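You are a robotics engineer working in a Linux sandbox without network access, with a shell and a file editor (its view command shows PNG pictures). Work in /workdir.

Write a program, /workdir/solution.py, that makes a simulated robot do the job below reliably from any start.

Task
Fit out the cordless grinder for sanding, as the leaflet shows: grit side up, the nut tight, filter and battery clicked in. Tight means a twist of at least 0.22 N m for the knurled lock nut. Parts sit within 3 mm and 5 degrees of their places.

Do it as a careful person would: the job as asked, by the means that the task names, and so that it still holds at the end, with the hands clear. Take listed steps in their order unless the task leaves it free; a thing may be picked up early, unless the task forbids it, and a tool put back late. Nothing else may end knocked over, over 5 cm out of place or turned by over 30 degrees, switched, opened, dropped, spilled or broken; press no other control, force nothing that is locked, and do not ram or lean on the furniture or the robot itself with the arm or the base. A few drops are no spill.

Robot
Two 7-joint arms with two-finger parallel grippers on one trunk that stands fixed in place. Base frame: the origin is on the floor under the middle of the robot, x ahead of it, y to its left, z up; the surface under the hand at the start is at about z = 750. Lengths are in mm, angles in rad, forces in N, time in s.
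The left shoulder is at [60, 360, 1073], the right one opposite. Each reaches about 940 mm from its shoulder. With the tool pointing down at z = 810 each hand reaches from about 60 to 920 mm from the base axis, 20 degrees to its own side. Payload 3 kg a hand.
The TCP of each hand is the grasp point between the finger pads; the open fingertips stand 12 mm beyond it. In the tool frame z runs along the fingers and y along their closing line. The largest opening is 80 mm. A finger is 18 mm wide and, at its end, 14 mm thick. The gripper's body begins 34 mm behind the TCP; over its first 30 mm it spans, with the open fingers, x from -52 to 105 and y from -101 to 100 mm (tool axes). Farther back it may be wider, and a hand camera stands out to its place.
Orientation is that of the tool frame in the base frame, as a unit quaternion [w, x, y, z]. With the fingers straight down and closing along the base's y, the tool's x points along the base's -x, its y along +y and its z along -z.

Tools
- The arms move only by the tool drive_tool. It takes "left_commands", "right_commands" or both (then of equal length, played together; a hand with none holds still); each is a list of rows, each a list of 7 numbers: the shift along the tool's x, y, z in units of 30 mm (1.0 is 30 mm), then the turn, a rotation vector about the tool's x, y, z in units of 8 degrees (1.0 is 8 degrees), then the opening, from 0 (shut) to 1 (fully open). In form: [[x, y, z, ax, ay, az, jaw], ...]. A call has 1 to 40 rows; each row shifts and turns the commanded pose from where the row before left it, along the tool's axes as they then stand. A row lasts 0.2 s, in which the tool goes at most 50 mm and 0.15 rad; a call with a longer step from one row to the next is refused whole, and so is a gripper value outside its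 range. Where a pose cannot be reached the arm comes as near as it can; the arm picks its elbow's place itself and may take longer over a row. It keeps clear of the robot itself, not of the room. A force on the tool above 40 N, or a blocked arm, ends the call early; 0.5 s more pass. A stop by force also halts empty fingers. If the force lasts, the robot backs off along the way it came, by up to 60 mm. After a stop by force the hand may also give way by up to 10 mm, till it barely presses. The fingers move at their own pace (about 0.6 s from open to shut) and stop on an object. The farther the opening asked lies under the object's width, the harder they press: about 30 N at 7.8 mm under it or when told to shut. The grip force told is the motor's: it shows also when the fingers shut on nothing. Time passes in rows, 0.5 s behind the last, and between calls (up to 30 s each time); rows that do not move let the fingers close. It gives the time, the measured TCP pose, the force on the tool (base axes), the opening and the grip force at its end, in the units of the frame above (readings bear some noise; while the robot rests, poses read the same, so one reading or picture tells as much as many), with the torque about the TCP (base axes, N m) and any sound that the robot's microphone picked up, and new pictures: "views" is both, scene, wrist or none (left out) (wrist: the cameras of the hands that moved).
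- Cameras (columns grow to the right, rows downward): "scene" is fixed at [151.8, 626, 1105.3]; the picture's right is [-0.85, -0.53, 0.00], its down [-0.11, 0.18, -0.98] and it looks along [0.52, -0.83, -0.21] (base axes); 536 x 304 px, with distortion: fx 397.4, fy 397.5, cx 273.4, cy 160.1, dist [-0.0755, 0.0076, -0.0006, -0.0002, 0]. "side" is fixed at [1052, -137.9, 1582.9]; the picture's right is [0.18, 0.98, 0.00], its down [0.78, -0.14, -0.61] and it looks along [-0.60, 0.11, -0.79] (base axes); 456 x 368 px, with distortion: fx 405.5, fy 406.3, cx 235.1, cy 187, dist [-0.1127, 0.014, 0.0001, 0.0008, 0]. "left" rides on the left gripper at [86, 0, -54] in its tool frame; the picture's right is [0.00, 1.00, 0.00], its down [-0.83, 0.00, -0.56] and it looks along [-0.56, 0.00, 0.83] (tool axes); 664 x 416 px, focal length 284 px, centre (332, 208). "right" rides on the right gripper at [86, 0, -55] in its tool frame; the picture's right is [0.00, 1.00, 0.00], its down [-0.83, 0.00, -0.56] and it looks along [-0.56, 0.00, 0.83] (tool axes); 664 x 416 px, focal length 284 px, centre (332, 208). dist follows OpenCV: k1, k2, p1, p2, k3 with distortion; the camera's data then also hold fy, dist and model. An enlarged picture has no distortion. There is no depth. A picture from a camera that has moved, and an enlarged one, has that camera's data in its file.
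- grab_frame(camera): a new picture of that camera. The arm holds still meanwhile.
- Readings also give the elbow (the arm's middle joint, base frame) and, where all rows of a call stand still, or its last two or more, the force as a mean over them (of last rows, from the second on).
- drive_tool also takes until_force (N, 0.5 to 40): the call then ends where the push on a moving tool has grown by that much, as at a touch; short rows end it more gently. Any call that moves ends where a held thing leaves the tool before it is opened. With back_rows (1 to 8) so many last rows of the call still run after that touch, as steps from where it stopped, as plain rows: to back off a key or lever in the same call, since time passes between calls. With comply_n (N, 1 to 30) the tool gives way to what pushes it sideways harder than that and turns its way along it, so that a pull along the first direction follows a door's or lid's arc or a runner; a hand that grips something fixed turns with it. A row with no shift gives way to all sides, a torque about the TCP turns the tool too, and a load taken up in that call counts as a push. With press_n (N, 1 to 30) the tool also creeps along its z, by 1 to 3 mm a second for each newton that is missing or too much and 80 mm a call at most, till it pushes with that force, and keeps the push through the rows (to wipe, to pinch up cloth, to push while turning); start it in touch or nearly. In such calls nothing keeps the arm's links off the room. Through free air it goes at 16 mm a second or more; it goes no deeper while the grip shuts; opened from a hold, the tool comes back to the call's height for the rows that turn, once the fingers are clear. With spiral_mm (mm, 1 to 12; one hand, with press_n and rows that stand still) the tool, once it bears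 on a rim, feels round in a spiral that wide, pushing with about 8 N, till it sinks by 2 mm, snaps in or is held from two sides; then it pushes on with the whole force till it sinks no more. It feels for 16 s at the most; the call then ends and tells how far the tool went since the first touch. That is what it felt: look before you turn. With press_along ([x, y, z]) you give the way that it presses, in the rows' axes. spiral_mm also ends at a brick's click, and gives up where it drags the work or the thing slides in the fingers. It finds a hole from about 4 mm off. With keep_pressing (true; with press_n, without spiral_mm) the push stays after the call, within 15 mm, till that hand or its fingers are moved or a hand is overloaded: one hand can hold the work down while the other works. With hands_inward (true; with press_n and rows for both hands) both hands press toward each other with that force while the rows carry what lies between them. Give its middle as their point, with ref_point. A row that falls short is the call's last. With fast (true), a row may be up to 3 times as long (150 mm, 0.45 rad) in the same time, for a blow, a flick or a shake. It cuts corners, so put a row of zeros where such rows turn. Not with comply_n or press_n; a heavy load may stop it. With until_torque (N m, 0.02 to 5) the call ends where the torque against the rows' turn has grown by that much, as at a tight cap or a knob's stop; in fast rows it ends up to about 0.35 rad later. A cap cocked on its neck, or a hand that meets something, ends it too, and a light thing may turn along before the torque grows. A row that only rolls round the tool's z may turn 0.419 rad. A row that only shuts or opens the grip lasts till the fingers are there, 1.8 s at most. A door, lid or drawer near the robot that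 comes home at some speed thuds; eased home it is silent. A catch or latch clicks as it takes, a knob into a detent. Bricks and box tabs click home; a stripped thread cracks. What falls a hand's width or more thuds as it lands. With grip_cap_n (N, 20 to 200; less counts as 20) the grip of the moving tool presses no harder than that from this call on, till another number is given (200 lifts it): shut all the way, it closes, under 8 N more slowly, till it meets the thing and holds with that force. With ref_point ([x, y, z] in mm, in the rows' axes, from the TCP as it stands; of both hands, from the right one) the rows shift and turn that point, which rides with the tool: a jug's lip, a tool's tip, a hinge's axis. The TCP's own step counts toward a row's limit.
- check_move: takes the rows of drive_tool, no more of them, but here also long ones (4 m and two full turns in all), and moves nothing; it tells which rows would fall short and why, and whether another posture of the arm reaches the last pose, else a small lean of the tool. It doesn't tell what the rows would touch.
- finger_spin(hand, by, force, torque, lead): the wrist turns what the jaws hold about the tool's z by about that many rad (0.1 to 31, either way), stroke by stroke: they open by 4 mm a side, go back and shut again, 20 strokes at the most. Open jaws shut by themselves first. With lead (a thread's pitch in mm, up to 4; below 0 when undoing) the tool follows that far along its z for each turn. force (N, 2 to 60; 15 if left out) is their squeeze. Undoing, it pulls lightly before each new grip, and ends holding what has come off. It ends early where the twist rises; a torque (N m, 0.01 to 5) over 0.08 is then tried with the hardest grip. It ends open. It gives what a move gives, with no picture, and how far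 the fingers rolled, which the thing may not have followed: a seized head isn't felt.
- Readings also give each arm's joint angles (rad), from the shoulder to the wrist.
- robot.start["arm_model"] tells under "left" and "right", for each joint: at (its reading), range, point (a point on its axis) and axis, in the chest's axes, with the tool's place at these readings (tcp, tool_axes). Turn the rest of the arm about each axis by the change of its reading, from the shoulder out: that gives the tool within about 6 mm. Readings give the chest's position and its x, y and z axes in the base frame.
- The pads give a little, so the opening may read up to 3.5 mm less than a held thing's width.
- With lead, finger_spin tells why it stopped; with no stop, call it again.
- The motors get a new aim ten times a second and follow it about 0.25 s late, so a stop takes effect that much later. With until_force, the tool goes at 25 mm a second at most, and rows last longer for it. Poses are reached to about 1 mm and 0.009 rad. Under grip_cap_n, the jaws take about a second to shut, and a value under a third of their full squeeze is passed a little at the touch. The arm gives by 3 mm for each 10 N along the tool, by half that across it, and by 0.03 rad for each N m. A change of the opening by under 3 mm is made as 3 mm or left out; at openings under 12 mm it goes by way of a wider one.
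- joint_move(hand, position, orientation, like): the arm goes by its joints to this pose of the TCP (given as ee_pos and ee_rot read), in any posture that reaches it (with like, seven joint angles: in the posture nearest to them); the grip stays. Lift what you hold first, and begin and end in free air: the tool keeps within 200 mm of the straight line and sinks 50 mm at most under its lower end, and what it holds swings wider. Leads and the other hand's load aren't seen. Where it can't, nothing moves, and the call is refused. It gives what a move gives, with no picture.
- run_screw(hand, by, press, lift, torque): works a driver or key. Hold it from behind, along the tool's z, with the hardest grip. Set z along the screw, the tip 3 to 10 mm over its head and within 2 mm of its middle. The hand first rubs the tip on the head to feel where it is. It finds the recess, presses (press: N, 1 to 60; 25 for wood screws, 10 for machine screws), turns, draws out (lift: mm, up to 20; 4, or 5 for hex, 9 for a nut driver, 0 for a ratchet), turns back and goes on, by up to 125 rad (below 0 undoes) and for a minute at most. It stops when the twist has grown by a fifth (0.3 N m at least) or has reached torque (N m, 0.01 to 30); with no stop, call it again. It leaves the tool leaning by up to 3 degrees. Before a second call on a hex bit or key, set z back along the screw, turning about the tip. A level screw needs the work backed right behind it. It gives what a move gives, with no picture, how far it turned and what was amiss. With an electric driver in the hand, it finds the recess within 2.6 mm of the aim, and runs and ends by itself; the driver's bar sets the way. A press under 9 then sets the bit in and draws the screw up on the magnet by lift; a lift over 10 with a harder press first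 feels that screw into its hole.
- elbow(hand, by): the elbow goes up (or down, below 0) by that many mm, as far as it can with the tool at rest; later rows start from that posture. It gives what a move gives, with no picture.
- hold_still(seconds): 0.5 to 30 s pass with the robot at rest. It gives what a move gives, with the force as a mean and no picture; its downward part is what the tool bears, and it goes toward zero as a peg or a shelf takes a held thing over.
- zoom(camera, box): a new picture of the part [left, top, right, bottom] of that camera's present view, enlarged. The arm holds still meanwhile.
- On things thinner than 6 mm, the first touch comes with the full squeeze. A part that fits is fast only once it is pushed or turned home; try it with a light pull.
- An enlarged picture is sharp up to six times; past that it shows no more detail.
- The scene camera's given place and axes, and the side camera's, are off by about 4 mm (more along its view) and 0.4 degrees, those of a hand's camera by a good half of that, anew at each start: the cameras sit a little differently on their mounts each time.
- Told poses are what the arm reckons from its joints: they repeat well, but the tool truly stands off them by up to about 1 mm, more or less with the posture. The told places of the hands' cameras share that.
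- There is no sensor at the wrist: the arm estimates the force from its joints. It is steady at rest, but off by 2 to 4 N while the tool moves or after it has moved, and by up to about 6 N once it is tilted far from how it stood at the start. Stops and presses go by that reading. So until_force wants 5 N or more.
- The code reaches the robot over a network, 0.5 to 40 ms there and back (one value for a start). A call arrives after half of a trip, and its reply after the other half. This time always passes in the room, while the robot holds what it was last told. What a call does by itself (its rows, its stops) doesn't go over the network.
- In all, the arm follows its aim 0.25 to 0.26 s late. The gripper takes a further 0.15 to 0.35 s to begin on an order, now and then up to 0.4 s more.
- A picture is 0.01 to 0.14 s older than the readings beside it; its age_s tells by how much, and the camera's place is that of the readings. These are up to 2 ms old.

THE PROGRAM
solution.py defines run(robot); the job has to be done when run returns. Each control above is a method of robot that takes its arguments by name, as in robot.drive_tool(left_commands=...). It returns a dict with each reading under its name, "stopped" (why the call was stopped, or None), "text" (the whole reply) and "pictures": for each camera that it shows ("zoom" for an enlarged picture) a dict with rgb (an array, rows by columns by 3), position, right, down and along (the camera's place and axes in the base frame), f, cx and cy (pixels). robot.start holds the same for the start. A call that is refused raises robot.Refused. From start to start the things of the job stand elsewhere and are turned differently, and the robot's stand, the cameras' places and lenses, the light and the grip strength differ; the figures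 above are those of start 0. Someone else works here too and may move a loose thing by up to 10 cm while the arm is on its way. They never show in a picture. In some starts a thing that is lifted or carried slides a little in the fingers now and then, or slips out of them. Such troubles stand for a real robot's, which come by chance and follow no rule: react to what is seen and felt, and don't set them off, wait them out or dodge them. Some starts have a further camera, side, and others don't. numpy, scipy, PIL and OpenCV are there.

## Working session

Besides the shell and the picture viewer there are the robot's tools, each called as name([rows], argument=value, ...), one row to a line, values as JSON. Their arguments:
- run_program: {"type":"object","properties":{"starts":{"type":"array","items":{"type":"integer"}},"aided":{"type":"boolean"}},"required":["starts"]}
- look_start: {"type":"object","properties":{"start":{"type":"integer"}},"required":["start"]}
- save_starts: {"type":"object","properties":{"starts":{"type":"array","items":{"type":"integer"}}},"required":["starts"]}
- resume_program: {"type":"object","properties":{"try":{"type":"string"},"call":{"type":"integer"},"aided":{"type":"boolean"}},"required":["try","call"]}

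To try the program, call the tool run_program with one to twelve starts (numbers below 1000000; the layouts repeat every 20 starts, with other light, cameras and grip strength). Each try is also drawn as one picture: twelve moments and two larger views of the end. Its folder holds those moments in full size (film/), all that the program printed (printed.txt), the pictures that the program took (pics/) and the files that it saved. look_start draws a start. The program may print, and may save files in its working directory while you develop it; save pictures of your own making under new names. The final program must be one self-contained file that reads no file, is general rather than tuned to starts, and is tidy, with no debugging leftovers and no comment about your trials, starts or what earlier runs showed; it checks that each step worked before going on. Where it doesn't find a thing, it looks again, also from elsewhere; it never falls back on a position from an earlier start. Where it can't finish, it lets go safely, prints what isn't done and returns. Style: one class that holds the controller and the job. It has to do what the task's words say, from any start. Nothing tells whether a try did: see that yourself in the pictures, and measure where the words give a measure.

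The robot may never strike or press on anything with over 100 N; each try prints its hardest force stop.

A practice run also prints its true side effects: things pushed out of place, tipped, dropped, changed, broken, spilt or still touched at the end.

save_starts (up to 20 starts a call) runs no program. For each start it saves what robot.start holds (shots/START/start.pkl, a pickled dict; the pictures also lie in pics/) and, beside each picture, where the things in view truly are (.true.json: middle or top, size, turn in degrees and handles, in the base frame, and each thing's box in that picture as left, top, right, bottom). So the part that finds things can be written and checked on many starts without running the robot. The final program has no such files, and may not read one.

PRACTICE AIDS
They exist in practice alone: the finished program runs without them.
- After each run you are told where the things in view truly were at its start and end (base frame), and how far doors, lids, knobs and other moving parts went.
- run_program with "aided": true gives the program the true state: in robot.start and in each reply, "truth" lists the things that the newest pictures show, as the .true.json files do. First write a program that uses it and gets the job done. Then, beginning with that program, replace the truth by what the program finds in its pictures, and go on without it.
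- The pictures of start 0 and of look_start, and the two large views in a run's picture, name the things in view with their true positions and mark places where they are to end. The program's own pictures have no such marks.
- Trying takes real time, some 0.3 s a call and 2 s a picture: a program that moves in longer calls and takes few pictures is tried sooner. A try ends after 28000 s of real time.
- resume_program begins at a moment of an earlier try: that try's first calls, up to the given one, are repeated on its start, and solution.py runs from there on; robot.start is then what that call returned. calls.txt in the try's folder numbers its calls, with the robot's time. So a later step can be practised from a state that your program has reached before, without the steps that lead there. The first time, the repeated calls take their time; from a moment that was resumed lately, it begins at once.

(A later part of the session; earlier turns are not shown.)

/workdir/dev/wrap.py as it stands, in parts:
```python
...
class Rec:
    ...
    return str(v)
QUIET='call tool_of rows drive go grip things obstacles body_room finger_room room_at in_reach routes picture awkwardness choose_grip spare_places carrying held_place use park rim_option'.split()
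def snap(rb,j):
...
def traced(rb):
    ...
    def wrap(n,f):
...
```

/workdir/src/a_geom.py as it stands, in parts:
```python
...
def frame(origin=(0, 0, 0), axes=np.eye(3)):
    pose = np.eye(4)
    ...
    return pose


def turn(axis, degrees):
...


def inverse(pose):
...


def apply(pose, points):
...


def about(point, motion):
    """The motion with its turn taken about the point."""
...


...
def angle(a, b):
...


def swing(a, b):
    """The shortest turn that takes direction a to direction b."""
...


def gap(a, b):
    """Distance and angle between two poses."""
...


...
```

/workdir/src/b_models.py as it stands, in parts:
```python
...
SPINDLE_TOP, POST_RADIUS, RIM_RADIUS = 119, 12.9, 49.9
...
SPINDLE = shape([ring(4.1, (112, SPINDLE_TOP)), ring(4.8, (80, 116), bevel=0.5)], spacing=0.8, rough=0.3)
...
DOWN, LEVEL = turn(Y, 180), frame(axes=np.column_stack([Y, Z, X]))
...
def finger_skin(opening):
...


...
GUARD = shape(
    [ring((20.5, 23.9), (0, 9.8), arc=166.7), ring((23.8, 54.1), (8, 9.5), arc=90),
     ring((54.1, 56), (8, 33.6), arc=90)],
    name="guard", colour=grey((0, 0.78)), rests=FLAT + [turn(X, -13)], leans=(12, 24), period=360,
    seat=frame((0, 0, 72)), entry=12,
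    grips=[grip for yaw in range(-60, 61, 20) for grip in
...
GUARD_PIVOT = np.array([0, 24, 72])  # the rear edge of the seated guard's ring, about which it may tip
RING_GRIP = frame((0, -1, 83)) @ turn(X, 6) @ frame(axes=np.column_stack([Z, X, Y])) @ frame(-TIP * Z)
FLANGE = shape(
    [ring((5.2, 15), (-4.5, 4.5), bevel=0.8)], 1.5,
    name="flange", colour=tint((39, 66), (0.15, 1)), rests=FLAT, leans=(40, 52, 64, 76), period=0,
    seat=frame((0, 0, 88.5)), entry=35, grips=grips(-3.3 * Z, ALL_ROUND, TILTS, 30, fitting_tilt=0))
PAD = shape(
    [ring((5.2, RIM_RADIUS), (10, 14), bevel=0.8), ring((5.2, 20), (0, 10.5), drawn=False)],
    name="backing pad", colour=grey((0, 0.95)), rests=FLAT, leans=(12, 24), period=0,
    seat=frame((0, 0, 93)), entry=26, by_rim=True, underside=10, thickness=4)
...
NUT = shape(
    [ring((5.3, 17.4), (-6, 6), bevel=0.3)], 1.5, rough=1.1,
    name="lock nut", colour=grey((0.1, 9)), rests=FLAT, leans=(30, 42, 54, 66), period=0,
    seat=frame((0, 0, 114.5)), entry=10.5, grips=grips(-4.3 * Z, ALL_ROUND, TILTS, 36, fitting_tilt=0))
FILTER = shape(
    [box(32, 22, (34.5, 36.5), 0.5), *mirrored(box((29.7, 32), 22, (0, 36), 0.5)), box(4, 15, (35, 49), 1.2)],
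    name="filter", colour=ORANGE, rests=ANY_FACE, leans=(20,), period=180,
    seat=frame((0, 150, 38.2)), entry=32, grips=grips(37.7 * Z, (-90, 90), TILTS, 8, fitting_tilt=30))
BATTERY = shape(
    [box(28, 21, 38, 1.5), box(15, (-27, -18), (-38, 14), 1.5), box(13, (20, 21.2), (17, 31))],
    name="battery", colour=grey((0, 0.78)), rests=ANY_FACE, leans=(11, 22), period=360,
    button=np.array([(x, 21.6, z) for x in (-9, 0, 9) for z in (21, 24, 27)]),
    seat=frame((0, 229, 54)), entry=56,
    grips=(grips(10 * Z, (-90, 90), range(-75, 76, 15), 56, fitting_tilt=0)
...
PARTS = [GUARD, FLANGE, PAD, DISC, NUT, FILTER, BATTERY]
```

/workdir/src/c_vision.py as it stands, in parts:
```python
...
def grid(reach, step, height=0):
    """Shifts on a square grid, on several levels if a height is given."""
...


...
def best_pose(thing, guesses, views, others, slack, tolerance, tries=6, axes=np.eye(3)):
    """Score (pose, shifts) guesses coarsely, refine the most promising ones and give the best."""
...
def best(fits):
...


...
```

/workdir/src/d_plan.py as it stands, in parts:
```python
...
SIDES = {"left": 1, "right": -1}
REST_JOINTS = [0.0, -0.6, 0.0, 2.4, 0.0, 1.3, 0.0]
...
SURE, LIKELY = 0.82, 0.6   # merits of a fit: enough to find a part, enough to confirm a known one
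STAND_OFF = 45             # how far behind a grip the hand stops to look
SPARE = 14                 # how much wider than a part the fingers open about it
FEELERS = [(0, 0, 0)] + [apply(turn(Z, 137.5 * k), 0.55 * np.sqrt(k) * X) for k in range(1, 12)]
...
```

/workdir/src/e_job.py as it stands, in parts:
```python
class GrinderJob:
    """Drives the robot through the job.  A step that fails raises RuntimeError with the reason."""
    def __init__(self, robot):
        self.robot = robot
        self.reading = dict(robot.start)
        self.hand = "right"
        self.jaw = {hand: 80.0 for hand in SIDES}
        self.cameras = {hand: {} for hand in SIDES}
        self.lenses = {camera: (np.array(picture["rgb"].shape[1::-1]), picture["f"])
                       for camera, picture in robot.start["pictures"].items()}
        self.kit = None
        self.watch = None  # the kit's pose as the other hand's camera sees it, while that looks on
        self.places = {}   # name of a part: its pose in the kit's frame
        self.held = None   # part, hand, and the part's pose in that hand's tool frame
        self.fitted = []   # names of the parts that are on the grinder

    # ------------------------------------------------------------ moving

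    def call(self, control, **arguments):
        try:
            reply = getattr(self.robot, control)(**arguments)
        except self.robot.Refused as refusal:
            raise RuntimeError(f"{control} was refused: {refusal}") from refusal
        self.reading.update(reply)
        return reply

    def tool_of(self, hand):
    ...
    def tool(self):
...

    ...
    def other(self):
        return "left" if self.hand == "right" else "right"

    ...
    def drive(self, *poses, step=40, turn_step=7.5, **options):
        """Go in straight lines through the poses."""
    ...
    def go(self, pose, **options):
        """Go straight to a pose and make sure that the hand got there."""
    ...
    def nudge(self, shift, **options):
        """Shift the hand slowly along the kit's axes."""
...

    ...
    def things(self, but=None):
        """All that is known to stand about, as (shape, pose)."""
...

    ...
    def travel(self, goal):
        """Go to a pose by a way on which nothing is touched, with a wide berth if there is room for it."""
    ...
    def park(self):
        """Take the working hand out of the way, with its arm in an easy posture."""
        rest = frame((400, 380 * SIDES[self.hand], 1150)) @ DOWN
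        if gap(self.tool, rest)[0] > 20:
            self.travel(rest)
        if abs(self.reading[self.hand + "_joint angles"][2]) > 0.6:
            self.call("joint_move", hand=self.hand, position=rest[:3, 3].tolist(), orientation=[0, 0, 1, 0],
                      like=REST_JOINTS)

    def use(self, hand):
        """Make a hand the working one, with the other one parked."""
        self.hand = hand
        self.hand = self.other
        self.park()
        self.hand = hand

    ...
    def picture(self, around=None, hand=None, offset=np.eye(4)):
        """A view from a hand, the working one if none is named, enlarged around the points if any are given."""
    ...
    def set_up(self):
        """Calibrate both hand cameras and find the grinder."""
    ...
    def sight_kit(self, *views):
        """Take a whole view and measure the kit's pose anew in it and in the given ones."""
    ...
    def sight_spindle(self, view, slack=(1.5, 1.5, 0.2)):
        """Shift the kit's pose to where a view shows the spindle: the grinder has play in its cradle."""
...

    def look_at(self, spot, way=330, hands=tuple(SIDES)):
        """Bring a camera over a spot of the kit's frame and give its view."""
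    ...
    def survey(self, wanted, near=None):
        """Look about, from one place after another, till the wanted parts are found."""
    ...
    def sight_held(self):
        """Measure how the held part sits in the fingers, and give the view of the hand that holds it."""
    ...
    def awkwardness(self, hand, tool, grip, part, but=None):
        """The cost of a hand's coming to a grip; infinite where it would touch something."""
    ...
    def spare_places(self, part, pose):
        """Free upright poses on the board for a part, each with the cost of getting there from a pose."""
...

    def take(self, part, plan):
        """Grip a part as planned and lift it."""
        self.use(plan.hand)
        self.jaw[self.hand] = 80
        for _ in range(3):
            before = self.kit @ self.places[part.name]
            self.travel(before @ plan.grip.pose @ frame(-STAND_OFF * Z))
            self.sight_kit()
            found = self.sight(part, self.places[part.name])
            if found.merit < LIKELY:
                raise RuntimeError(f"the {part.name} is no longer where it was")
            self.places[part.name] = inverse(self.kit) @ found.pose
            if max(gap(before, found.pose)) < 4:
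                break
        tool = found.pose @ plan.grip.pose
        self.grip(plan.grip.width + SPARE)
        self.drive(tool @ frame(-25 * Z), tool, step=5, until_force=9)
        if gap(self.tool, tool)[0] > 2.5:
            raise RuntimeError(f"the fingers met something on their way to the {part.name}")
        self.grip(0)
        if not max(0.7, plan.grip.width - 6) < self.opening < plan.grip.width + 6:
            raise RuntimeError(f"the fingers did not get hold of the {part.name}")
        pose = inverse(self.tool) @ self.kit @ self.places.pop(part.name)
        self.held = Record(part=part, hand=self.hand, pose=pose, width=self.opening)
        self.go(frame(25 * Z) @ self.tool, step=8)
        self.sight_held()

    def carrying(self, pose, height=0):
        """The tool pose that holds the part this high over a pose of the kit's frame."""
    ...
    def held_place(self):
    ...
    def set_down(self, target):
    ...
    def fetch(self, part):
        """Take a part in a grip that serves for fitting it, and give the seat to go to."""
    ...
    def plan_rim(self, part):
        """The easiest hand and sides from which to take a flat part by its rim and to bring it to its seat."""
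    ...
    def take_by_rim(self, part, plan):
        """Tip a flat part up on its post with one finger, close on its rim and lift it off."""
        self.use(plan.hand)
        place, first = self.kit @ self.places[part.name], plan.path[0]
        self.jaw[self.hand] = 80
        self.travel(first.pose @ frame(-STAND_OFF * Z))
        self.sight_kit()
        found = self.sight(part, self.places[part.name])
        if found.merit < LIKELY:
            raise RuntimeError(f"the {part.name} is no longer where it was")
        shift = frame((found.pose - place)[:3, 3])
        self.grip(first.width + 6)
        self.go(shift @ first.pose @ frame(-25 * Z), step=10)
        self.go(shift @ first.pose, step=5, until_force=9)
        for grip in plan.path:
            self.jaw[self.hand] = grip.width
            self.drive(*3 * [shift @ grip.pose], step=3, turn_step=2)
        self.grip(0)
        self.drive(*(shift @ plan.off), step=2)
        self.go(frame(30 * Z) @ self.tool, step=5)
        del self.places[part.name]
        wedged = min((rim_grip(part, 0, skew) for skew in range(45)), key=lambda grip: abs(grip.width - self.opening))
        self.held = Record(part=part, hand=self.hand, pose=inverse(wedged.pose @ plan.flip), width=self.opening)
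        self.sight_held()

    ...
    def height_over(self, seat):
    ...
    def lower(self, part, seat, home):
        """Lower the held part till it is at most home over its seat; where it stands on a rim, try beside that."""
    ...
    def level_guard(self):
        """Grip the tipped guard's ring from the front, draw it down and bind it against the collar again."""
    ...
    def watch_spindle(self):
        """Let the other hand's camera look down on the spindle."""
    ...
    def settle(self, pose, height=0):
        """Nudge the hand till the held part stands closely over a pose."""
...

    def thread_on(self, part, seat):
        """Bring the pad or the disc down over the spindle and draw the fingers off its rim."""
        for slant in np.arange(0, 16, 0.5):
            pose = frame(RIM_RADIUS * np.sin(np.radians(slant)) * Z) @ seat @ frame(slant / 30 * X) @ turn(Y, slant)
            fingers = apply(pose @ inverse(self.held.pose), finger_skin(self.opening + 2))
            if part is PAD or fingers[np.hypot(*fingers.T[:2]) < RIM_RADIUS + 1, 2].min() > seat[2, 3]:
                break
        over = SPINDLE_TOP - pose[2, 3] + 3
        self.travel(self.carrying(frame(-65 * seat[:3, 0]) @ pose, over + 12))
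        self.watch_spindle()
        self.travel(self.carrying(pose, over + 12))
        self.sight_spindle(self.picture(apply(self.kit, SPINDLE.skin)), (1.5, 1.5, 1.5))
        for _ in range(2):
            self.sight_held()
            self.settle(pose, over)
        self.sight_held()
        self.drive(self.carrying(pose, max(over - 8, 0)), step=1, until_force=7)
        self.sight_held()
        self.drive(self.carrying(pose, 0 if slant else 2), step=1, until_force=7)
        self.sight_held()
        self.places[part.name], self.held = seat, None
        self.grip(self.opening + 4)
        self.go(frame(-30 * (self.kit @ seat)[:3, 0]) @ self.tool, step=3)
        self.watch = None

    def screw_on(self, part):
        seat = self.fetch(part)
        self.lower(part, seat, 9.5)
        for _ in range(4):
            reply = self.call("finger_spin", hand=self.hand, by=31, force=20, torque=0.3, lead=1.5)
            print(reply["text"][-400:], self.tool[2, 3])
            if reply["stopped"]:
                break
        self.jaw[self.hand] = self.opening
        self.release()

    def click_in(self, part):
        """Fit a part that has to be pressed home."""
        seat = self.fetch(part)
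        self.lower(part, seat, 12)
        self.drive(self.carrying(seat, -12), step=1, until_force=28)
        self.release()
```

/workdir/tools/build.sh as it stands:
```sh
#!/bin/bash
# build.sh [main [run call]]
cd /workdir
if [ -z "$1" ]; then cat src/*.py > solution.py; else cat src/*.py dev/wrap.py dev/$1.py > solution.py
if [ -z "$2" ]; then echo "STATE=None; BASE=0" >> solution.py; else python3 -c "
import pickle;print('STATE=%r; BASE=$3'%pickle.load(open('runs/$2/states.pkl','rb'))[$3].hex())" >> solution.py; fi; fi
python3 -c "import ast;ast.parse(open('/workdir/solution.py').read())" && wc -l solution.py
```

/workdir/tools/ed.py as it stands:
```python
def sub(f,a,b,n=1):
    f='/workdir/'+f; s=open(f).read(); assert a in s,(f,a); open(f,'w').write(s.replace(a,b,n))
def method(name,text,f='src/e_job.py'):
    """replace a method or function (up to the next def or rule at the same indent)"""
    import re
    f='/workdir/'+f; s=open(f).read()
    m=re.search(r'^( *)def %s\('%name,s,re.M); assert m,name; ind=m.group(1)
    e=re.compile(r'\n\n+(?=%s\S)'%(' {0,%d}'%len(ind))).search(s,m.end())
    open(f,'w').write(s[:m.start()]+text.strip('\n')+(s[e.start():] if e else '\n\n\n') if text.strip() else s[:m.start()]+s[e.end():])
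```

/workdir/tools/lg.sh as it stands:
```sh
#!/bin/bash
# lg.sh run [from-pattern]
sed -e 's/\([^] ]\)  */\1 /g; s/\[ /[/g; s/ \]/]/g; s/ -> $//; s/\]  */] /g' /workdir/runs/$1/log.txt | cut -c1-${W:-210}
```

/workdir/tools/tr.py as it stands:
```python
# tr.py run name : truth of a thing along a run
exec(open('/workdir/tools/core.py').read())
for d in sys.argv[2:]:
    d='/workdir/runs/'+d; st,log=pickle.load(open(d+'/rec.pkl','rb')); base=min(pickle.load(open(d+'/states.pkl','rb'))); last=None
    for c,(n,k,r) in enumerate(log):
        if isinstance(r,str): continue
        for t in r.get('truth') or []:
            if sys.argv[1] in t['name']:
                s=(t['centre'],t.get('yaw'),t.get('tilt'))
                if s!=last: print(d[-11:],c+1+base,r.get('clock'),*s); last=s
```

```bash
cd /workdir && tools/lg.sh 025_start13; python3 tools/tr.py guard 025_start13; python3 tools/tr.py cordless 025_start13
```

```text
[350] sight_guard -> {pose=<[603.4 -79.6 845.8] [-13.4 -1.8 -0.9]> support=0.91 count=235 merit=0.91}
[351] level_guard -> (60s)
[351] travel <[400. 380. 1150.] [0. 180. 0.]> -> 2 calls j [0.3 -0.7 -0.3 2.5 -0.2 1.3 0.1] e [-78. 428. 1361.]
[353] * left [-204.6 458.6 381.2] F [0.7 0. 1.1] o 80.0 
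[353] travel <[603.9 -153.1 854.] [-65. -64.8 -72.2]> -> 2 calls j [0.1 0.8 -0.1 1.9 1.7 1.8 0.4] e [344. -341. 1233.]
[355] * right [0.8 -73.3 86.5] F [3.2 -0.3 -4.] o 60.0 
[355] sight_kit -> moved [-0.61 -0.16 -0.7] kit <[603.5 -80. 767.6] [0. 0. -0.2]> s0.82 n366
[358] * right {'until_force': 7} [1.1 -11.3 85.6] F [2. -3.2 -4.4] o 60.0 
[359] * right [0.7 -11.6 85.8] F [3.3 -3.7 -4.7] o 46.7 
[359] nudge [0,-1.58,-5] -> {'stopped': None, 'text': "clock: 581.4\nleft_ee_pos: [401.3, 379.5, 1148.7]\nleft_ee_rot: [0.001, 0.002, 1.0, -0.002]\nleft_force: [0.3, -1.2, 0.8]\nleft_torque: [0.23, 0.03, -0.09]
[360] * right {'until_force': 12} [0.5 -12.1 82.5] F [2. -2.4 -2.] o 46.7 
[361] nudge [0. 5. 0.] -> {'stopped': "stopped in row 9 (right hand): the force on the tool changed by as much as was asked; the commanded pose now lies on the row's line, as far along as the tool got", 'text':
[362] * right {'until_force': 9} [0.5 -11.9 82.3] F [3.3 -2.1 -3.5] o 46.7 stopped in row 9 (right hand): TOUCH
[364] * right [0.4 -12.1 81.3] F [2.6 -1.8 -4.5] o 56.6 
[366] * right {'until_force': 7} [0.1 -13.1 85.5] F [4.7 -3.1 -3.3] o 56.6 
[367] * right [0.1 -13.1 85.2] F [3.7 -1.8 -3.6] o 46.5 
[367] nudge [0,-0.00,-5] -> {'stopped': None, 'text': "clock: 590.5\nleft_ee_pos: [401.2, 379.5, 1148.7]\nleft_ee_rot: [0.001, 0.002, 1.0, -0.002]\nleft_force: [0.4, -1.5, 1.1]\nleft_torque: [0.33, 0.16, -0.16]
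[368] * right {'until_force': 12} [0.1 -13.5 83.1] F [1.7 -3.7 1.9] o 46.5 
[369] nudge [0. 5. 0.] -> {'stopped': "stopped in row 9 (right hand): the force on the tool changed by as much as was asked; the commanded pose now lies on the row's line, as far along as the tool got", 'text':
[370] * right {'until_force': 9} [0.7 -12.7 82.3] F [1.2 -2.2 0.4] o 46.5 stopped in row 9 (right hand): TOUCH
[372] * right [0.6 -12.7 82.4] F [2.3 -1.1 -3.3] o 56.6 
[375] look_at [0,20,90] 250 -> view (6s)
[375] travel <[601.7 -60. 1019.3] [-0. -161. -0.]> -> 5 calls j [0.6 0.5 -0.1 1.5 0.2 1.5 0.4] e [244. -254. 1322.] (4s)
[381] * right [-2.1 20.5 250.9] F [2.3 -3.4 -2.2] o 79.6 
[381] sight_kit -> moved [-0.05 0.08 0.32] kit <[603.6 -80. 767.9] [-0. -0. -0.3]> s0.79 n516
[382] sight_guard -> {pose=<[603.9 -78.7 839.9] [0.3 -0.1 0.2]> support=0.86 count=211 merit=0.86}
[384] * hold_still {'seconds': 20} [-2. 20.4 250.6] F [2.3 -3.3 -2.1] o 79.6 
[384] sight_guard -> {pose=<[603.8 -79. 840.3] [-0.4 0.2 0.1]> support=0.83 count=212 merit=0.83}
[385] real 79 s, in calls 76
025_start13 351 None [603.0, -59.0, 858.0] -91.0 14
025_start13 359 579.1 [604.0, -59.0, 858.0] -91.0 11
025_start13 360 581.4 [604.0, -61.0, 857.0] -92.0 5
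025_start13 362 583.7 [604.0, -61.0, 857.0] -92.0 4
025_start13 364 585.2 [604.0, -60.0, 858.0] -90.0 6
025_start13 367 588.2 [603.0, -61.0, 858.0] -90.0 6
025_start13 368 590.5 [603.0, -62.0, 857.0] -90.0 1
025_start13 370 593.1 [604.0, -61.0, 857.0] -90.0 0
025_start13 372 595.1 [604.0, -61.0, 857.0] -90.0 1
025_start13 351 None [603.0, 30.0, 832.0] -90.0 0
```

```bash
cd /workdir && python3 - <<'E'
exec(open('tools/ed.py').read())
F='src/e_job.py'
sub(F,'''        self.fitted = []   # names of the parts that are on the grinder
''','''        self.fitted = []   # names of the parts that are on the grinder
        self.sounds = ""   # what has been heard
''')
sub(F,'''        self.reading.update(reply)
''','''        self.reading.update(reply)
        self.sounds += str(reply.get("heard", ""))
''')
method('park','''
    def park(self, hand):
        """Take a hand out of the way, with its arm in an easy posture."""
        self.hand = hand
        rest = frame((400, 380 * SIDES[hand], 1150)) @ DOWN
        if gap(self.tool, rest)[0] > 20:
            self.travel(rest)
        if abs(self.reading[hand + "_joint angles"][2]) > 0.6:
            self.call("joint_move", hand=hand, position=rest[:3, 3].tolist(), orientation=[0, 0, 1, 0],
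                      like=REST_JOINTS)
''')
method('use','''
    def use(self, hand):
        """Make a hand the working one, with the other one parked."""
        self.park(OTHER[hand])
        self.hand = hand
''')
sub(F,'return "left" if self.hand == "right" else "right"','return OTHER[self.hand]')
sub('src/d_plan.py','''REST_JOINTS''','''OTHER = {"left": "right", "right": "left"}
REST_JOINTS''')
method('sight_guard','')
method('thread_on','''
    def lay_on(self, part):
        """Bring the pad or the disc down over the spindle and draw the fingers off its rim."""
        if not self.held:
            self.take_by_rim(part, self.plan_rim(part))
        seat = self.held.target
        for slant in np.arange(0, 12, 0.5):
            pose = frame(RIM_RADIUS * np.sin(np.radians(slant)) * Z) @ seat @ frame(slant / 30 * X) @ turn(Y, slant)
            fingers = apply(pose @ inverse(self.held.pose), finger_skin(self.opening + 2))
            if part is PAD or fingers[np.hypot(*fingers.T[:2]) < RIM_RADIUS + 1, 2].min() > seat[2, 3]:
                break
        over = SPINDLE_TOP - pose[2, 3] + 3
        self.use(self.held.hand)
        self.travel(self.carrying(frame(-65 * seat[:3, 0]) @ pose, over + 12))
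        self.watch_spindle()
        self.travel(self.carrying(pose, over + 12))
        self.sight_spindle(self.picture(apply(self.kit, SPINDLE.skin)), (1.5, 1.5, 1.5))
        for offset in FEELERS:
            aimed = frame(offset) @ pose
            for _ in range(2):
                self.sight_held()
                self.settle(aimed, over)
            for height in (max(over - 8, 0), 0 if slant else 2):
                self.drive(self.carrying(aimed, height), step=1, until_force=7)
                self.sight_held()
            if self.height_over(pose) < min(over - 5, 8):
                break
            self.go(frame((over + 4 - self.height_over(pose)) * Z) @ self.tool, step=4)
        else:
            raise RuntimeError(f"the {part.name} does not go over the spindle")
        self.places[part.name], self.held, self.watch = seat, None, None
        self.grip(self.opening + 4)
        self.go(frame(-30 * (self.kit @ seat)[:3, 0]) @ self.tool, step=3)
        self.hand = self.other
''')
method('screw_on','''
    def twist(self, axis, joint, lead, **options):
        """Turn the hand about the z of a pose till its last joint stands at an angle, and give how far it went."""
        sweep = np.degrees(joint - self.reading[self.hand + "_joint angles"][6])
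        poses = [axis @ frame(-lead * a / 360 * Z) @ turn(Z, -a) @ inverse(axis) @ self.tool
                 for a in np.linspace(0, sweep, 5)]
        stopped = self.drive(*poses, turn_step=19, fast=True, **options)["stopped"]
        return np.inf if stopped else sweep

    def screw_on(self, part):
        """Run the nut down in long strokes, and let the wrist tighten it."""
        if not self.is_over_seat(part):
            self.lower(part, self.fetch(part), 9.9)
            axis, turned = self.kit @ frame(self.held_place()[:3, 3]), 0
            self.places[part.name], self.held = part.seat, None
            self.nudge(-Z)
            while turned < FREE_RUN:
                turned += self.twist(axis, ROLL_RANGE[1], PITCH, until_torque=0.2)
                self.grip(48, grip_cap_n=20)
                upright = swing(self.tool[:3, 2], -axis[:3, 2]) @ self.tool
                self.go(frame(apply(axis, (8 - PITCH * min(turned, FREE_RUN) / 360) * Z), upright[:3, :3]))
                self.twist(axis, ROLL_RANGE[0], 0)
                self.grip(0)
            self.grip(48, grip_cap_n=200)
        for _ in range(4):
            stopped = self.call("finger_spin", hand=self.hand, by=15, force=20, torque=TIGHT, lead=PITCH)["stopped"]
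            if stopped:
                break
        self.back_off()
        if "rose to the torque" not in str(stopped):
            raise RuntimeError(f"the {part.name} did not become tight")
''')
method('release','''
    def back_off(self):
        """Open the fingers and draw them back."""
        self.grip(self.opening + SPARE)
        self.go(self.tool @ frame(-STAND_OFF * Z), step=12)

    def release(self):
        self.places[self.held.part.name], self.held = self.held_place(), None
        self.back_off()
''')
sub(F,'pose=inverse(wedged.pose @ plan.flip), width=self.opening)','pose=inverse(wedged.pose @ plan.flip), target=plan.target)')
sub(F,'pose=pose, width=self.opening)','pose=pose, target=plan.target)')
method('click_in','''
    def click_in(self, part):
        """Fit a part that has to be pressed home."""
        seat = self.fetch(part)
        self.sounds = ""
        self.lower(part, seat, 12)
        for force in (18, 28, 36):
            if "snap" not in self.sounds:
                self.drive(self.carrying(seat, -force / 2), step=1, until_force=force)
        if "snap" not in self.sounds:
            raise RuntimeError(f"the {part.name} does not click in")
        self.release()

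    # ------------------------------------------------------------ the job

    def is_over_seat(self, part):
        return False

    def inspect(self, part):
        """Measure how far a fitted part is off its seat, in mm and in degrees."""
        seat = self.places[part.name] if part is FILTER else part.seat
        poses = [about(GUARD_PIVOT, turn(X, -tilt)) @ seat for tilt in range(0, 15 if part is GUARD else 1, 2)]
        for way in (None, 250, 200, 320):
            if way:
                self.look_at(seat[:3, 3], way)
            views = [self.picture(apply(self.kit @ seat, part.skin))]
            found = best_pose(part, [(self.kit @ pose, grid(3, 1)) for pose in poses], views, self.things(but=part),
                              (2, 2, 2, 3, 3, 3), 1.5)
            if found.merit > (LIKELY if way else SURE):
                place = self.places[part.name] = inverse(self.kit) @ found.pose
                return (np.linalg.norm(apply(place, part.middle) - apply(part.seat, part.middle)),
                        angle(place[:3, 2], Z))
        del self.places[part.name]
        raise RuntimeError(f"the {part.name} is not on its seat")

    def keep_guard_level(self):
        for _ in range(4):
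            self.look_at(GUARD.seat[:3, 3], 250)
            if self.inspect(GUARD)[1] < 3:
                return
            self.level_guard()
        raise RuntimeError("the guard does not stay level")

    def let_go(self):
        """Put the held part down on a free place of the board."""
        part, place = self.held.part, self.held_place()
        grip = Record(pose=inverse(self.held.pose), width=self.opening)
        targets = [Record(pose=pose, merit=-cost - gap(place, pose)[1] / 120
                          - self.awkwardness(self.hand, self.carrying(pose), grip, part))
                   for pose, cost in self.spare_places(part, place)]
        self.set_down(best(targets).pose)

    def recover(self):
        """Get the hands clear after a failed step."""
        self.watch = None
        if self.held:
            self.hand = self.held.hand
            try:
                self.sight_held()
            except RuntimeError:
                self.held = None
        if not self.held:
            self.back_off()
        elif not self.held.part.by_rim:
            self.let_go()

    def install(self, part, step):
        """Fit a part by a step, and check it; after a failure, find the part again and start over."""
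        near = None
        for attempt in range(ATTEMPTS):
            try:
                if attempt:
                    near = apply(inverse(self.kit), self.tool[:3, 3])
                    self.recover()
                if not self.held and (attempt or part.name not in self.places):
                    self.survey([part], near)
                step(part)
                way, tilt = self.inspect(part)
                if part is GUARD and way < 6 or way < 3 and tilt < 5:
                    return
                raise RuntimeError(f"the {part.name} is {way:.1f} mm and {tilt:.0f} degrees off its seat")
            except RuntimeError as trouble:
                print(f"Fitting the {part.name}: {trouble}.")
        raise RuntimeError(f"the {part.name} could not be fitted")

    def run(self):
        steps = (self.fit_guard, self.slide_on, self.lay_on, self.lay_on, self.screw_on, self.click_in, self.click_in)
        try:
            self.set_up()
            self.survey([BATTERY, GUARD, FLANGE, FILTER, NUT])
            for part, step in zip(PARTS, steps):
                self.install(part, step)
                self.fitted.append(part.name)
                if part is GUARD or NUT.name in self.fitted:
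                    self.keep_guard_level()
                if part.by_rim:
                    self.park(self.hand)
        except RuntimeError as trouble:
            print(f"Stopped: {trouble}. Not fitted:", ", ".join(p.name for p in PARTS if p.name not in self.fitted))
        for hand in SIDES:
            self.park(hand)


def run(robot):
    GrinderJob(robot).run()
''')
sub('src/d_plan.py','''FEELERS''','''ATTEMPTS = 5
PITCH, TIGHT = 1.5, 0.3    # the spindle's thread, and the torque for the nut in N m
FREE_RUN = 1500            # how far the nut surely turns before its last stroke
ROLL_RANGE = (-3.3, 1.7)   # where the wrist's last joint may stand, in rad
FEELERS''')
sub('dev/wrap.py','use park rim_option','use park rim_option nudge height_over is_over_seat')
E
cat > dev/m_h.py <<'E'
def main(rb):
    j=traced(rb); j.fetch=lambda p:None; j.lower=lambda *a:None
    j.screw_on(NUT); j.inspect(NUT); j.keep_guard_level()
E
cat > dev/m_all.py <<'E'
def main(rb):
    traced(rb).run()
E
tail -5 src/e_job.py; tools/build.sh m_h 021_start13 259
```

```text
def run(robot):
    GrinderJob(robot).run()


1543 solution.py
```

resume_program(try="021_start13", call=259, aided=true)

```text
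start 13: the program ran to its end; ended at 528 s after 109 calls; force stops 0; side effects: none; picture: runs/026_start13/film.png
truly, at the start (base frame, mm): disc guard middle [710.0, 247.0, 785.0], turned -90.0 degrees; brass inner flange middle [438.0, -175.0, 754.0], turned 7.0 degrees; rubber backing pad middle [715.0, 100.0, 803.0], turned -90.0 degrees; red fibre disc middle [715.0, -35.0, 805.0], turned -90.0 degrees; knurled lock nut middle [620.0, -162.0, 774.0], turned -69.0 degrees; orange dust filter middle [710.0, -185.0, 792.0], turned -90.0 degrees; battery pack middle [565.0, 247.0, 806.0], turned -90.0 degrees; used sanding disc middle [535.0, 505.0, 851.0], turned -90.0 degrees; grinder pad middle [535.0, 505.0, 844.0], turned to 0.0 degrees (shut 0.0, open 360.0); cordless grinder middle [604.0, 29.0, 833.0], turned -90.0 degrees; angle grinder middle [656.0, 505.0, 786.0], turned 180.0 degrees; flat file middle [605.0, 425.0, 752.0], turned 3.0 degrees; grinder switch middle [633.0, 539.0, 780.0], slid to 0.0 (shut 0.0, open 11.0); cut-off glue bottle middle [575.0, 655.0, 885.0], turned -90.0 degrees; laminate chip middle [720.0, -300.0, 751.0], turned 50.0 degrees; grinder kit board middle [720.0, 15.0, 785.0], turned -90.0 degrees
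truly, at the end (base frame, mm): disc guard middle [604.0, -61.0, 857.0], turned -90.0 degrees; brass inner flange middle [605.0, -79.0, 856.0], turned -7.0 degrees; rubber backing pad middle [605.0, -79.0, 868.0], turned 1.0 degrees; red fibre disc middle [605.0, -79.0, 876.0], turned 38.0 degrees; knurled lock nut middle [604.0, -79.0, 882.0], turned -79.0 degrees; orange dust filter middle [708.0, -186.0, 793.0], turned -90.0 degrees; battery pack middle [565.0, 247.0, 806.0], turned -90.0 degrees; cordless grinder middle [603.0, 30.0, 832.0], turned -90.0 degrees; grinder kit board middle [719.0, 14.0, 785.0], turned -90.0 degrees; grinder leaflet middle [865.0, 14.0, 901.0], turned -90.0 degrees; used sanding disc middle [535.0, 505.0, 851.0], turned -90.0 degrees; laminate chip middle [720.0, -300.0, 751.0], turned 50.0 degrees; grinder pad middle [535.0, 505.0, 844.0], turned to 0.0 degrees (shut 0.0, open 360.0); cut-off glue bottle middle [575.0, 655.0, 885.0], turned -90.0 degrees
truly, parts that move: grinder pad turns from 0 (shut) to 360 (open) degrees: 0 at the start, 0 to 0 on the way, 0 at the end; grinder switch slides from 0 (shut) to 11 (open) mm: 0 at the start, 0 to 0 on the way, 0 at the end
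```

```bash
cd /workdir && tools/lg.sh 026_start13; python3 tools/tr.py guard 026_start13; python3 tools/tr.py nut 026_start13
```

```text
[259] screw_on lock nut -> (377s)
[260] * right [0.1 0.6 132.6] F [-2.2 1.4 0.5] o 34.8 
[260] twist <[604.7 -80.1 892.1] [-0. 0. -0.]> 1.70 1.50 -> 114.59 (8s)
[261] * right {'fast': True, 'until_torque': 0.2} [-0. 0.8 132.1] F [-0.7 1.9 1.9] o 34.8 
[262] * right {'grip_cap_n': 20} [-0. -0.4 131.2] F [-0.1 -1.4 0.2] o 47.9 
[263] twist <[604.7 -80.1 892.1] [-0. 0. -0.]> -3.30 0 -> -277.37
[264] * right {'fast': True} [-1.1 0.7 131.1] F [0.2 -2. -0.8] o 47.9 
[265] * right [-1. 0.6 131.3] F [-0.4 -1. -0.4] o 34.8 
[265] twist <[604.7 -80.1 892.1] [-0. 0. -0.]> 1.70 1.50 -> 264.99 (17s)
[266] * right {'fast': True, 'until_torque': 0.2} [0.3 0.4 130.] F [3.8 0.5 -2.2] o 34.6 
[267] * right {'grip_cap_n': 20} [0.3 0.4 130.1] F [-0.7 -0.7 -3.4] o 47.5 
[268] twist <[604.7 -80.1 892.1] [-0. 0. -0.]> -3.30 0 -> -265.68
[269] * right {'fast': True} [-1.1 0.9 129.8] F [0.7 -0.6 -1.] o 47.5 
[270] * right [-1.2 0.5 129.6] F [-0.3 -0.8 -0.6] o 34.8 
[270] twist <[604.7 -80.1 892.1] [-0. 0. -0.]> 1.70 1.50 -> 265.51 (19s)
[271] * right {'fast': True, 'until_torque': 0.2} [0.5 -0.2 128.3] F [3.5 0. -0.2] o 34.6 
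[272] * right {'grip_cap_n': 20} [0.5 -0.2 128.3] F [-0.8 -0.6 -0.4] o 47.7 
[273] twist <[604.7 -80.1 892.1] [-0. 0. -0.]> -3.30 0 -> -265.68
[274] * right {'fast': True} [-0.6 1.4 128.5] F [0.5 -1.6 -2.2] o 47.7 
[275] * right [-0.3 0.6 128.8] F [2.2 -3.6 -0.7] o 35.0 
[275] twist <[604.7 -80.1 892.1] [-0. 0. -0.]> 1.70 1.50 -> 265.62 (17s)
[276] * right {'fast': True, 'until_torque': 0.2} [-0.1 0.8 127.9] F [3.8 -5.4 -2.5] o 35.0 
[277] * right {'grip_cap_n': 20} [-0.1 0.8 127.9] F [1.2 -2.1 -2.5] o 47.9 
[278] twist <[604.7 -80.1 892.1] [-0. 0. -0.]> -3.30 0 -> -265.85
[279] * right {'fast': True} [-0.6 1.6 127.5] F [1.5 -1.7 -0.5] o 47.9 
[280] * right [-0.2 1. 127.4] F [0.3 -5.7 -1.] o 35.3 
[280] twist <[604.7 -80.1 892.1] [-0. 0. -0.]> 1.70 1.50 -> 265.80 (15s)
[281] * right {'fast': True, 'until_torque': 0.2} [-0.2 0.6 126.4] F [0.7 -3.3 1.1] o 35.3 
[282] * right {'grip_cap_n': 20} [-0.2 0.6 126.4] F [-1.8 0. -0.4] o 48.3 
[283] twist <[604.7 -80.1 892.1] [-0. 0. -0.]> -3.30 0 -> -265.97
[284] * right {'fast': True} [1. 1.5 126.7] F [0.6 0.1 -0.2] o 48.3 
[285] * right [1.1 1.1 126.6] F [0.7 -3.3 0.2] o 35.3 
[285] twist <[604.7 -80.1 892.1] [-0. 0. -0.]> 1.70 1.50 -> 265.62 (16s)
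[286] * right {'fast': True, 'until_torque': 0.2} [-0.5 1.8 125.4] F [1.5 -3.6 2.4] o 35.3 
[287] * right {'grip_cap_n': 20} [-1.5 2.9 125.] F [0. -1. -0.3] o 48.5 
[288] twist <[604.7 -80.1 892.1] [-0. 0. -0.]> -3.30 0 -> -265.85
[289] * right {'fast': True} [0.3 0.1 125.3] F [-0.9 -3.8 0.6] o 48.5 
[290] * right [0.1 0.8 125.7] F [-1. -3.8 0.8] o 35.5 
[290] twist <[604.7 -80.1 892.1] [-0. 0. -0.]> 1.70 1.50 -> 265.68 (22s)
[291] * right {'fast': True, 'until_torque': 0.2} [-0.2 0.8 124.5] F [3.4 1.8 -1.7] o 35.5 
[292] * right {'grip_cap_n': 20} [-1.6 0.9 124.4] F [-1.5 -0.5 -1.3] o 47.5 
[293] twist <[604.7 -80.1 892.1] [-0. 0. -0.]> -3.30 0 -> -265.57
[294] * right {'fast': True} [-0.3 0.6 125.9] F [1.9 -1.8 0.8] o 47.5 
[295] * right [-0.2 0.6 125.2] F [-3.7 1.3 -0.3] o 35.3 
[296] * right {'grip_cap_n': 200} [0.1 -0. 125.2] F [-0.2 -1.4 0.4] o 48.5 
[297] * finger_spin {'hand': 'right', 'by': 15, 'force': 20, 'torque': 0.3, 'lead': 1.5} [-0.6 0.9 125.4] F [-0.3 -1.7 -0.6] o 54.1 {'fingers rolled': 9.495, 'strokes': 7} the twist at the wrist rose to the tor
[297] back_off
[298] * right [-0.7 0.9 125.4] F [-0.2 -1.8 -0.7] o 68.0 
[299] inspect lock nut -> [1.48,0.34]
[300] keep_guard_level -> (147s)
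[300] look_at [0. 0. 72.] 250 -> view
[300] travel <[603.3 -80.6 1001.9] [-0. -161. -0.]> -> 2 calls j [1.3 0.9 -1.3 1.6 0.9 1.7 -0.] e [197. -123. 1251.]
[303] * right [-2.2 0.4 233.6] F [1.6 -1.9 -2.6] o 80.0 
[303] sight_kit -> moved [-0.44 -0.28 -0.21] kit <[604.8 -80.7 767.9] [0. 0. -0.1]> s0.78 n582
[304] inspect guard -> [2.64,5.53]
[305] level_guard -> (64s)
[305] travel <[604.7 -154. 853.6] [-64.9 -64.8 -72.1]> -> 4 calls j [0.6 1. -0.7 2. 2. 2.1 0.5] e [333. -227. 1194.] (6s)
[307] * right [-1. -36.1 234.5] F [2.7 -1.6 -1.8] o 60.0 
[309] sight_kit -> moved [-0.61 0.35 -0.38] kit <[604.2 -80.4 767.5] [-0. 0. -0.2]> s0.80 n373
[312] * right {'until_force': 7} [-0.5 -12.1 85.2] F [3.1 -2.4 -5.] o 60.0 
[313] * right [-0. -12.4 85.1] F [3.6 -2.5 -4.2] o 46.7 
[314] * right {'until_force': 12} [-0.1 -12.9 82.6] F [3. -3.1 0.2] o 46.5 
[316] * right {'until_force': 9} [0.2 -11.8 82.] F [2.9 -10.2 3.1] o 46.5 
[318] * right [0.1 -11.9 82.] F [3.3 -1.6 -4.1] o 56.6 
[320] * right {'until_force': 7} [0.5 -10.9 83.6] F [1.4 -6.2 -4.8] o 56.6 
[321] * right [0.6 -10.7 83.6] F [1.3 -6.2 -4.4] o 46.7 
[322] * right {'until_force': 12} [0.4 -11.1 82.] F [-0.6 -6.8 2.1] o 46.7 
[324] * right {'until_force': 9} [0.6 -11.4 81.8] F [1. -3.7 -0.7] o 46.7 stopped in row 9 (right hand): TOUCH
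[326] * right [0.7 -11.5 81.9] F [3.4 -2.3 -5.3] o 56.6 
[329] look_at [0. 0. 72.] 250 -> view (5s)
[329] travel <[602.3 -80.4 1001.2] [-0. -161. -0.]> -> 4 calls j [1.3 0.9 -1.2 1.6 0.8 1.7 -0.] e [200. -132. 1260.]
[334] * right [-1.6 -0.4 233.7] F [0.3 -1.3 -1.1] o 79.6 
[334] sight_kit -> moved [0.14 -0.33 0.33] kit <[604.4 -80.7 767.9] [0. 0. -0.1]> s0.78 n579
[335] inspect guard -> [2.64,7.21]
[336] level_guard -> (66s)
[336] travel <[604.3 -153.9 853.6] [-64.9 -64.8 -72.1]> -> 4 calls j [0.6 1. -0.7 2. 2. 2.1 0.5] e [334. -232. 1196.] (4s)
[338] * right [-1.6 -35.7 232.9] F [2.3 -2.7 -3.8] o 59.7 
[340] sight_kit -> moved [-0.93 0.14 -0.1] kit <[603.5 -80.5 767.8] [0. 0. -0.1]> s0.81 n363
[343] * right {'until_force': 7} [0. -12.4 85.3] F [3.3 -2.1 -4.2] o 59.7 
[344] * right [0.3 -12.5 85.2] F [3.3 -2.5 -4.1] o 46.5 
[345] * right {'until_force': 12} [0.5 -12.8 82.3] F [2.3 -3.7 -0.1] o 46.5 
[347] * right {'until_force': 9} [0.7 -12.1 82.1] F [2.7 -3.7 1.] o 46.5 stopped in row 9 (right hand): TOUCH
[349] * right [0.4 -11.8 80.7] F [2.6 -1.6 -3.4] o 56.6 
[351] * right {'until_force': 7} [-0.1 -13.8 86.2] F [3.5 -2.3 -3.4] o 56.6 
[352] * right [-0.1 -14.2 85.8] F [4.8 -5.1 -3.2] o 46.5 
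[353] * right {'until_force': 12} [-0.1 -14.2 85.6] F [1.1 -8. 7.2] o 46.5 
[355] * right {'until_force': 9} [0.5 -12.9 84.2] F [-1. -13.6 6.6] o 46.7 
[357] * right [0.5 -12.9 84.3] F [3.4 -2.5 -4.7] o 56.6 
[360] look_at [0. 0. 72.] 250 -> view (6s)
[360] travel <[601.5 -80.5 1001.5] [-0. -161. -0.]> -> 5 calls j [1.3 0.8 -1.2 1.6 0.8 1.6 0.] e [200. -139. 1269.] (4s)
[366] * right [-2.4 -0.2 233.4] F [0.1 -1.5 -2.5] o 79.6 
[366] sight_kit -> moved [-0.34 -0.04 0.48] kit <[602.9 -80.5 768.2] [0. 0.1 -0.4]> s0.77 n576
[367] inspect guard -> [1.92,0.32]
[368] real 525 s, in calls 520
026_start13 260 299.3 [605.0, -62.0, 857.0] -90.0 1
026_start13 266 313.4 [605.0, -62.0, 857.0] -90.0 2
026_start13 276 338.4 [605.0, -61.0, 857.0] -90.0 2
026_start13 286 362.7 [605.0, -61.0, 857.0] -90.0 3
026_start13 295 383.3 [605.0, -62.0, 857.0] -90.0 3
026_start13 297 445.5 [605.0, -60.0, 858.0] -89.0 7
026_start13 313 463.2 [604.0, -61.0, 858.0] -89.0 6
026_start13 314 465.6 [604.0, -62.0, 857.0] -89.0 1
026_start13 316 467.9 [604.0, -61.0, 857.0] -89.0 0
026_start13 318 469.7 [604.0, -61.0, 857.0] -91.0 1
026_start13 320 470.6 [604.0, -60.0, 858.0] -90.0 7
026_start13 321 472.6 [604.0, -60.0, 858.0] -89.0 7
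026_start13 322 475.0 [604.0, -61.0, 857.0] -89.0 3
026_start13 326 479.3 [604.0, -60.0, 858.0] -90.0 7
026_start13 344 501.6 [603.0, -61.0, 858.0] -89.0 6
026_start13 345 503.9 [604.0, -62.0, 857.0] -89.0 0
026_start13 347 506.6 [604.0, -61.0, 857.0] -90.0 0
026_start13 352 510.4 [603.0, -62.0, 857.0] -90.0 0
026_start13 355 515.1 [604.0, -61.0, 857.0] -90.0 0
026_start13 260 299.3 [605.0, -79.0, 891.0] -71.0 0
026_start13 261 301.6 [605.0, -79.0, 891.0] 174.0 0
026_start13 266 313.4 [605.0, -79.0, 890.0] -88.0 0
026_start13 271 326.4 [605.0, -79.0, 889.0] 5.0 0
026_start13 272 328.1 [605.0, -79.0, 889.0] 4.0 0
026_start13 276 338.4 [605.0, -79.0, 888.0] 98.0 0
026_start13 277 340.1 [605.0, -79.0, 888.0] 97.0 0
026_start13 281 350.5 [605.0, -79.0, 886.0] -169.0 0
026_start13 286 362.7 [605.0, -79.0, 885.0] -75.0 0
026_start13 290 370.8 [605.0, -80.0, 885.0] -75.0 0
026_start13 291 375.5 [605.0, -80.0, 884.0] 19.0 0
026_start13 297 445.5 [604.0, -79.0, 882.0] -79.0 0
```

```bash
cd /workdir && python3 - <<'E'
exec(open('tools/ed.py').read())
F='src/e_job.py'
method('level_guard','''
    def level_guard(self, tilt):
        """Grip the tipped guard's ring from the front, draw it down and bind it against the collar again."""
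        self.use("right")
        self.jaw[self.hand] = 58
        self.travel(self.kit @ frame((0, -60, 4)) @ RING_GRIP)
        self.sight_kit()
        for back in (tilt / 6, 0.5)[:1 + (tilt > 9)]:
            self.go(self.kit @ frame((0, -10, 4.5)) @ RING_GRIP, step=8)
            self.drive(self.kit @ frame((0, back, 4.5)) @ RING_GRIP, step=3, until_force=7)
            self.grip(0)
            self.nudge((0, -0.7 * back, -6), until_force=12)
            self.nudge(5 * Y, until_force=12)
            self.grip(58)
            self.go(self.tool @ frame(-12 * Z), step=4)
        self.go(self.kit @ frame((0, -60, 4)) @ RING_GRIP, step=8)
''')
sub(F,'''            if self.inspect(GUARD)[1] < 3:
                return
            self.level_guard()''','''            tilt = self.inspect(GUARD)[1]
            if tilt < 3:
                return
            self.level_guard(tilt)''')
method('twist','''
    def twist(self, axis, sweep, lead=0.0, **options):
        """Turn the hand clockwise about the z of a pose, as far as the wrist allows, and give how far that was."""
        sweep = np.clip(sweep, *np.degrees(np.subtract(ROLL_RANGE, self.reading[self.hand + "_joint angles"][6])))
        poses = [axis @ frame(-lead * a / 360 * Z) @ turn(Z, -a) @ inverse(axis) @ self.tool
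                 for a in np.linspace(0, sweep, 5)]
        return np.inf if self.drive(*poses, turn_step=19, fast=True, **options)["stopped"] else sweep
''')
method('screw_on','''
    def run_down(self, part):
        """Turn the nut, which is held on the spindle's tip, down the thread in long strokes."""
        axis, turned = self.kit @ frame(self.held_place()[:3, 3]), 0
        self.places[part.name], self.held = part.seat, None
        self.nudge(-Z)
        while turned < FREE_RUN:
            if turned:
                self.twist(axis, -360)
                self.grip(0)
            turned = min(FREE_RUN, turned + self.twist(axis, FREE_RUN + 1 - turned, PITCH, until_torque=0.2))
            self.grip(48, grip_cap_n=20 if turned < FREE_RUN else 200)
            upright = swing(self.tool[:3, 2], -axis[:3, 2]) @ self.tool
            self.go(frame(apply(axis, (8 - PITCH * turned / 360) * Z), upright[:3, :3]))

    def screw_on(self, part):
        self.lower(part, self.fetch(part), 9.9)
        self.run_down(part)
        for _ in range(4):
            stopped = self.call("finger_spin", hand=self.hand, by=15, force=20, torque=TIGHT, lead=PITCH)["stopped"]
            if stopped:
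                break
        self.back_off()
        if "rose to the torque" not in str(stopped):
            raise RuntimeError(f"the {part.name} did not become tight")
''')
method('is_over_seat','')
sub('src/d_plan.py','FREE_RUN = 1500            # how far the nut surely turns before its last stroke','FREE_RUN = 2040            # how far the nut surely turns before it meets the disc')
E
tools/build.sh m_all
```

```text
1542 solution.py
```

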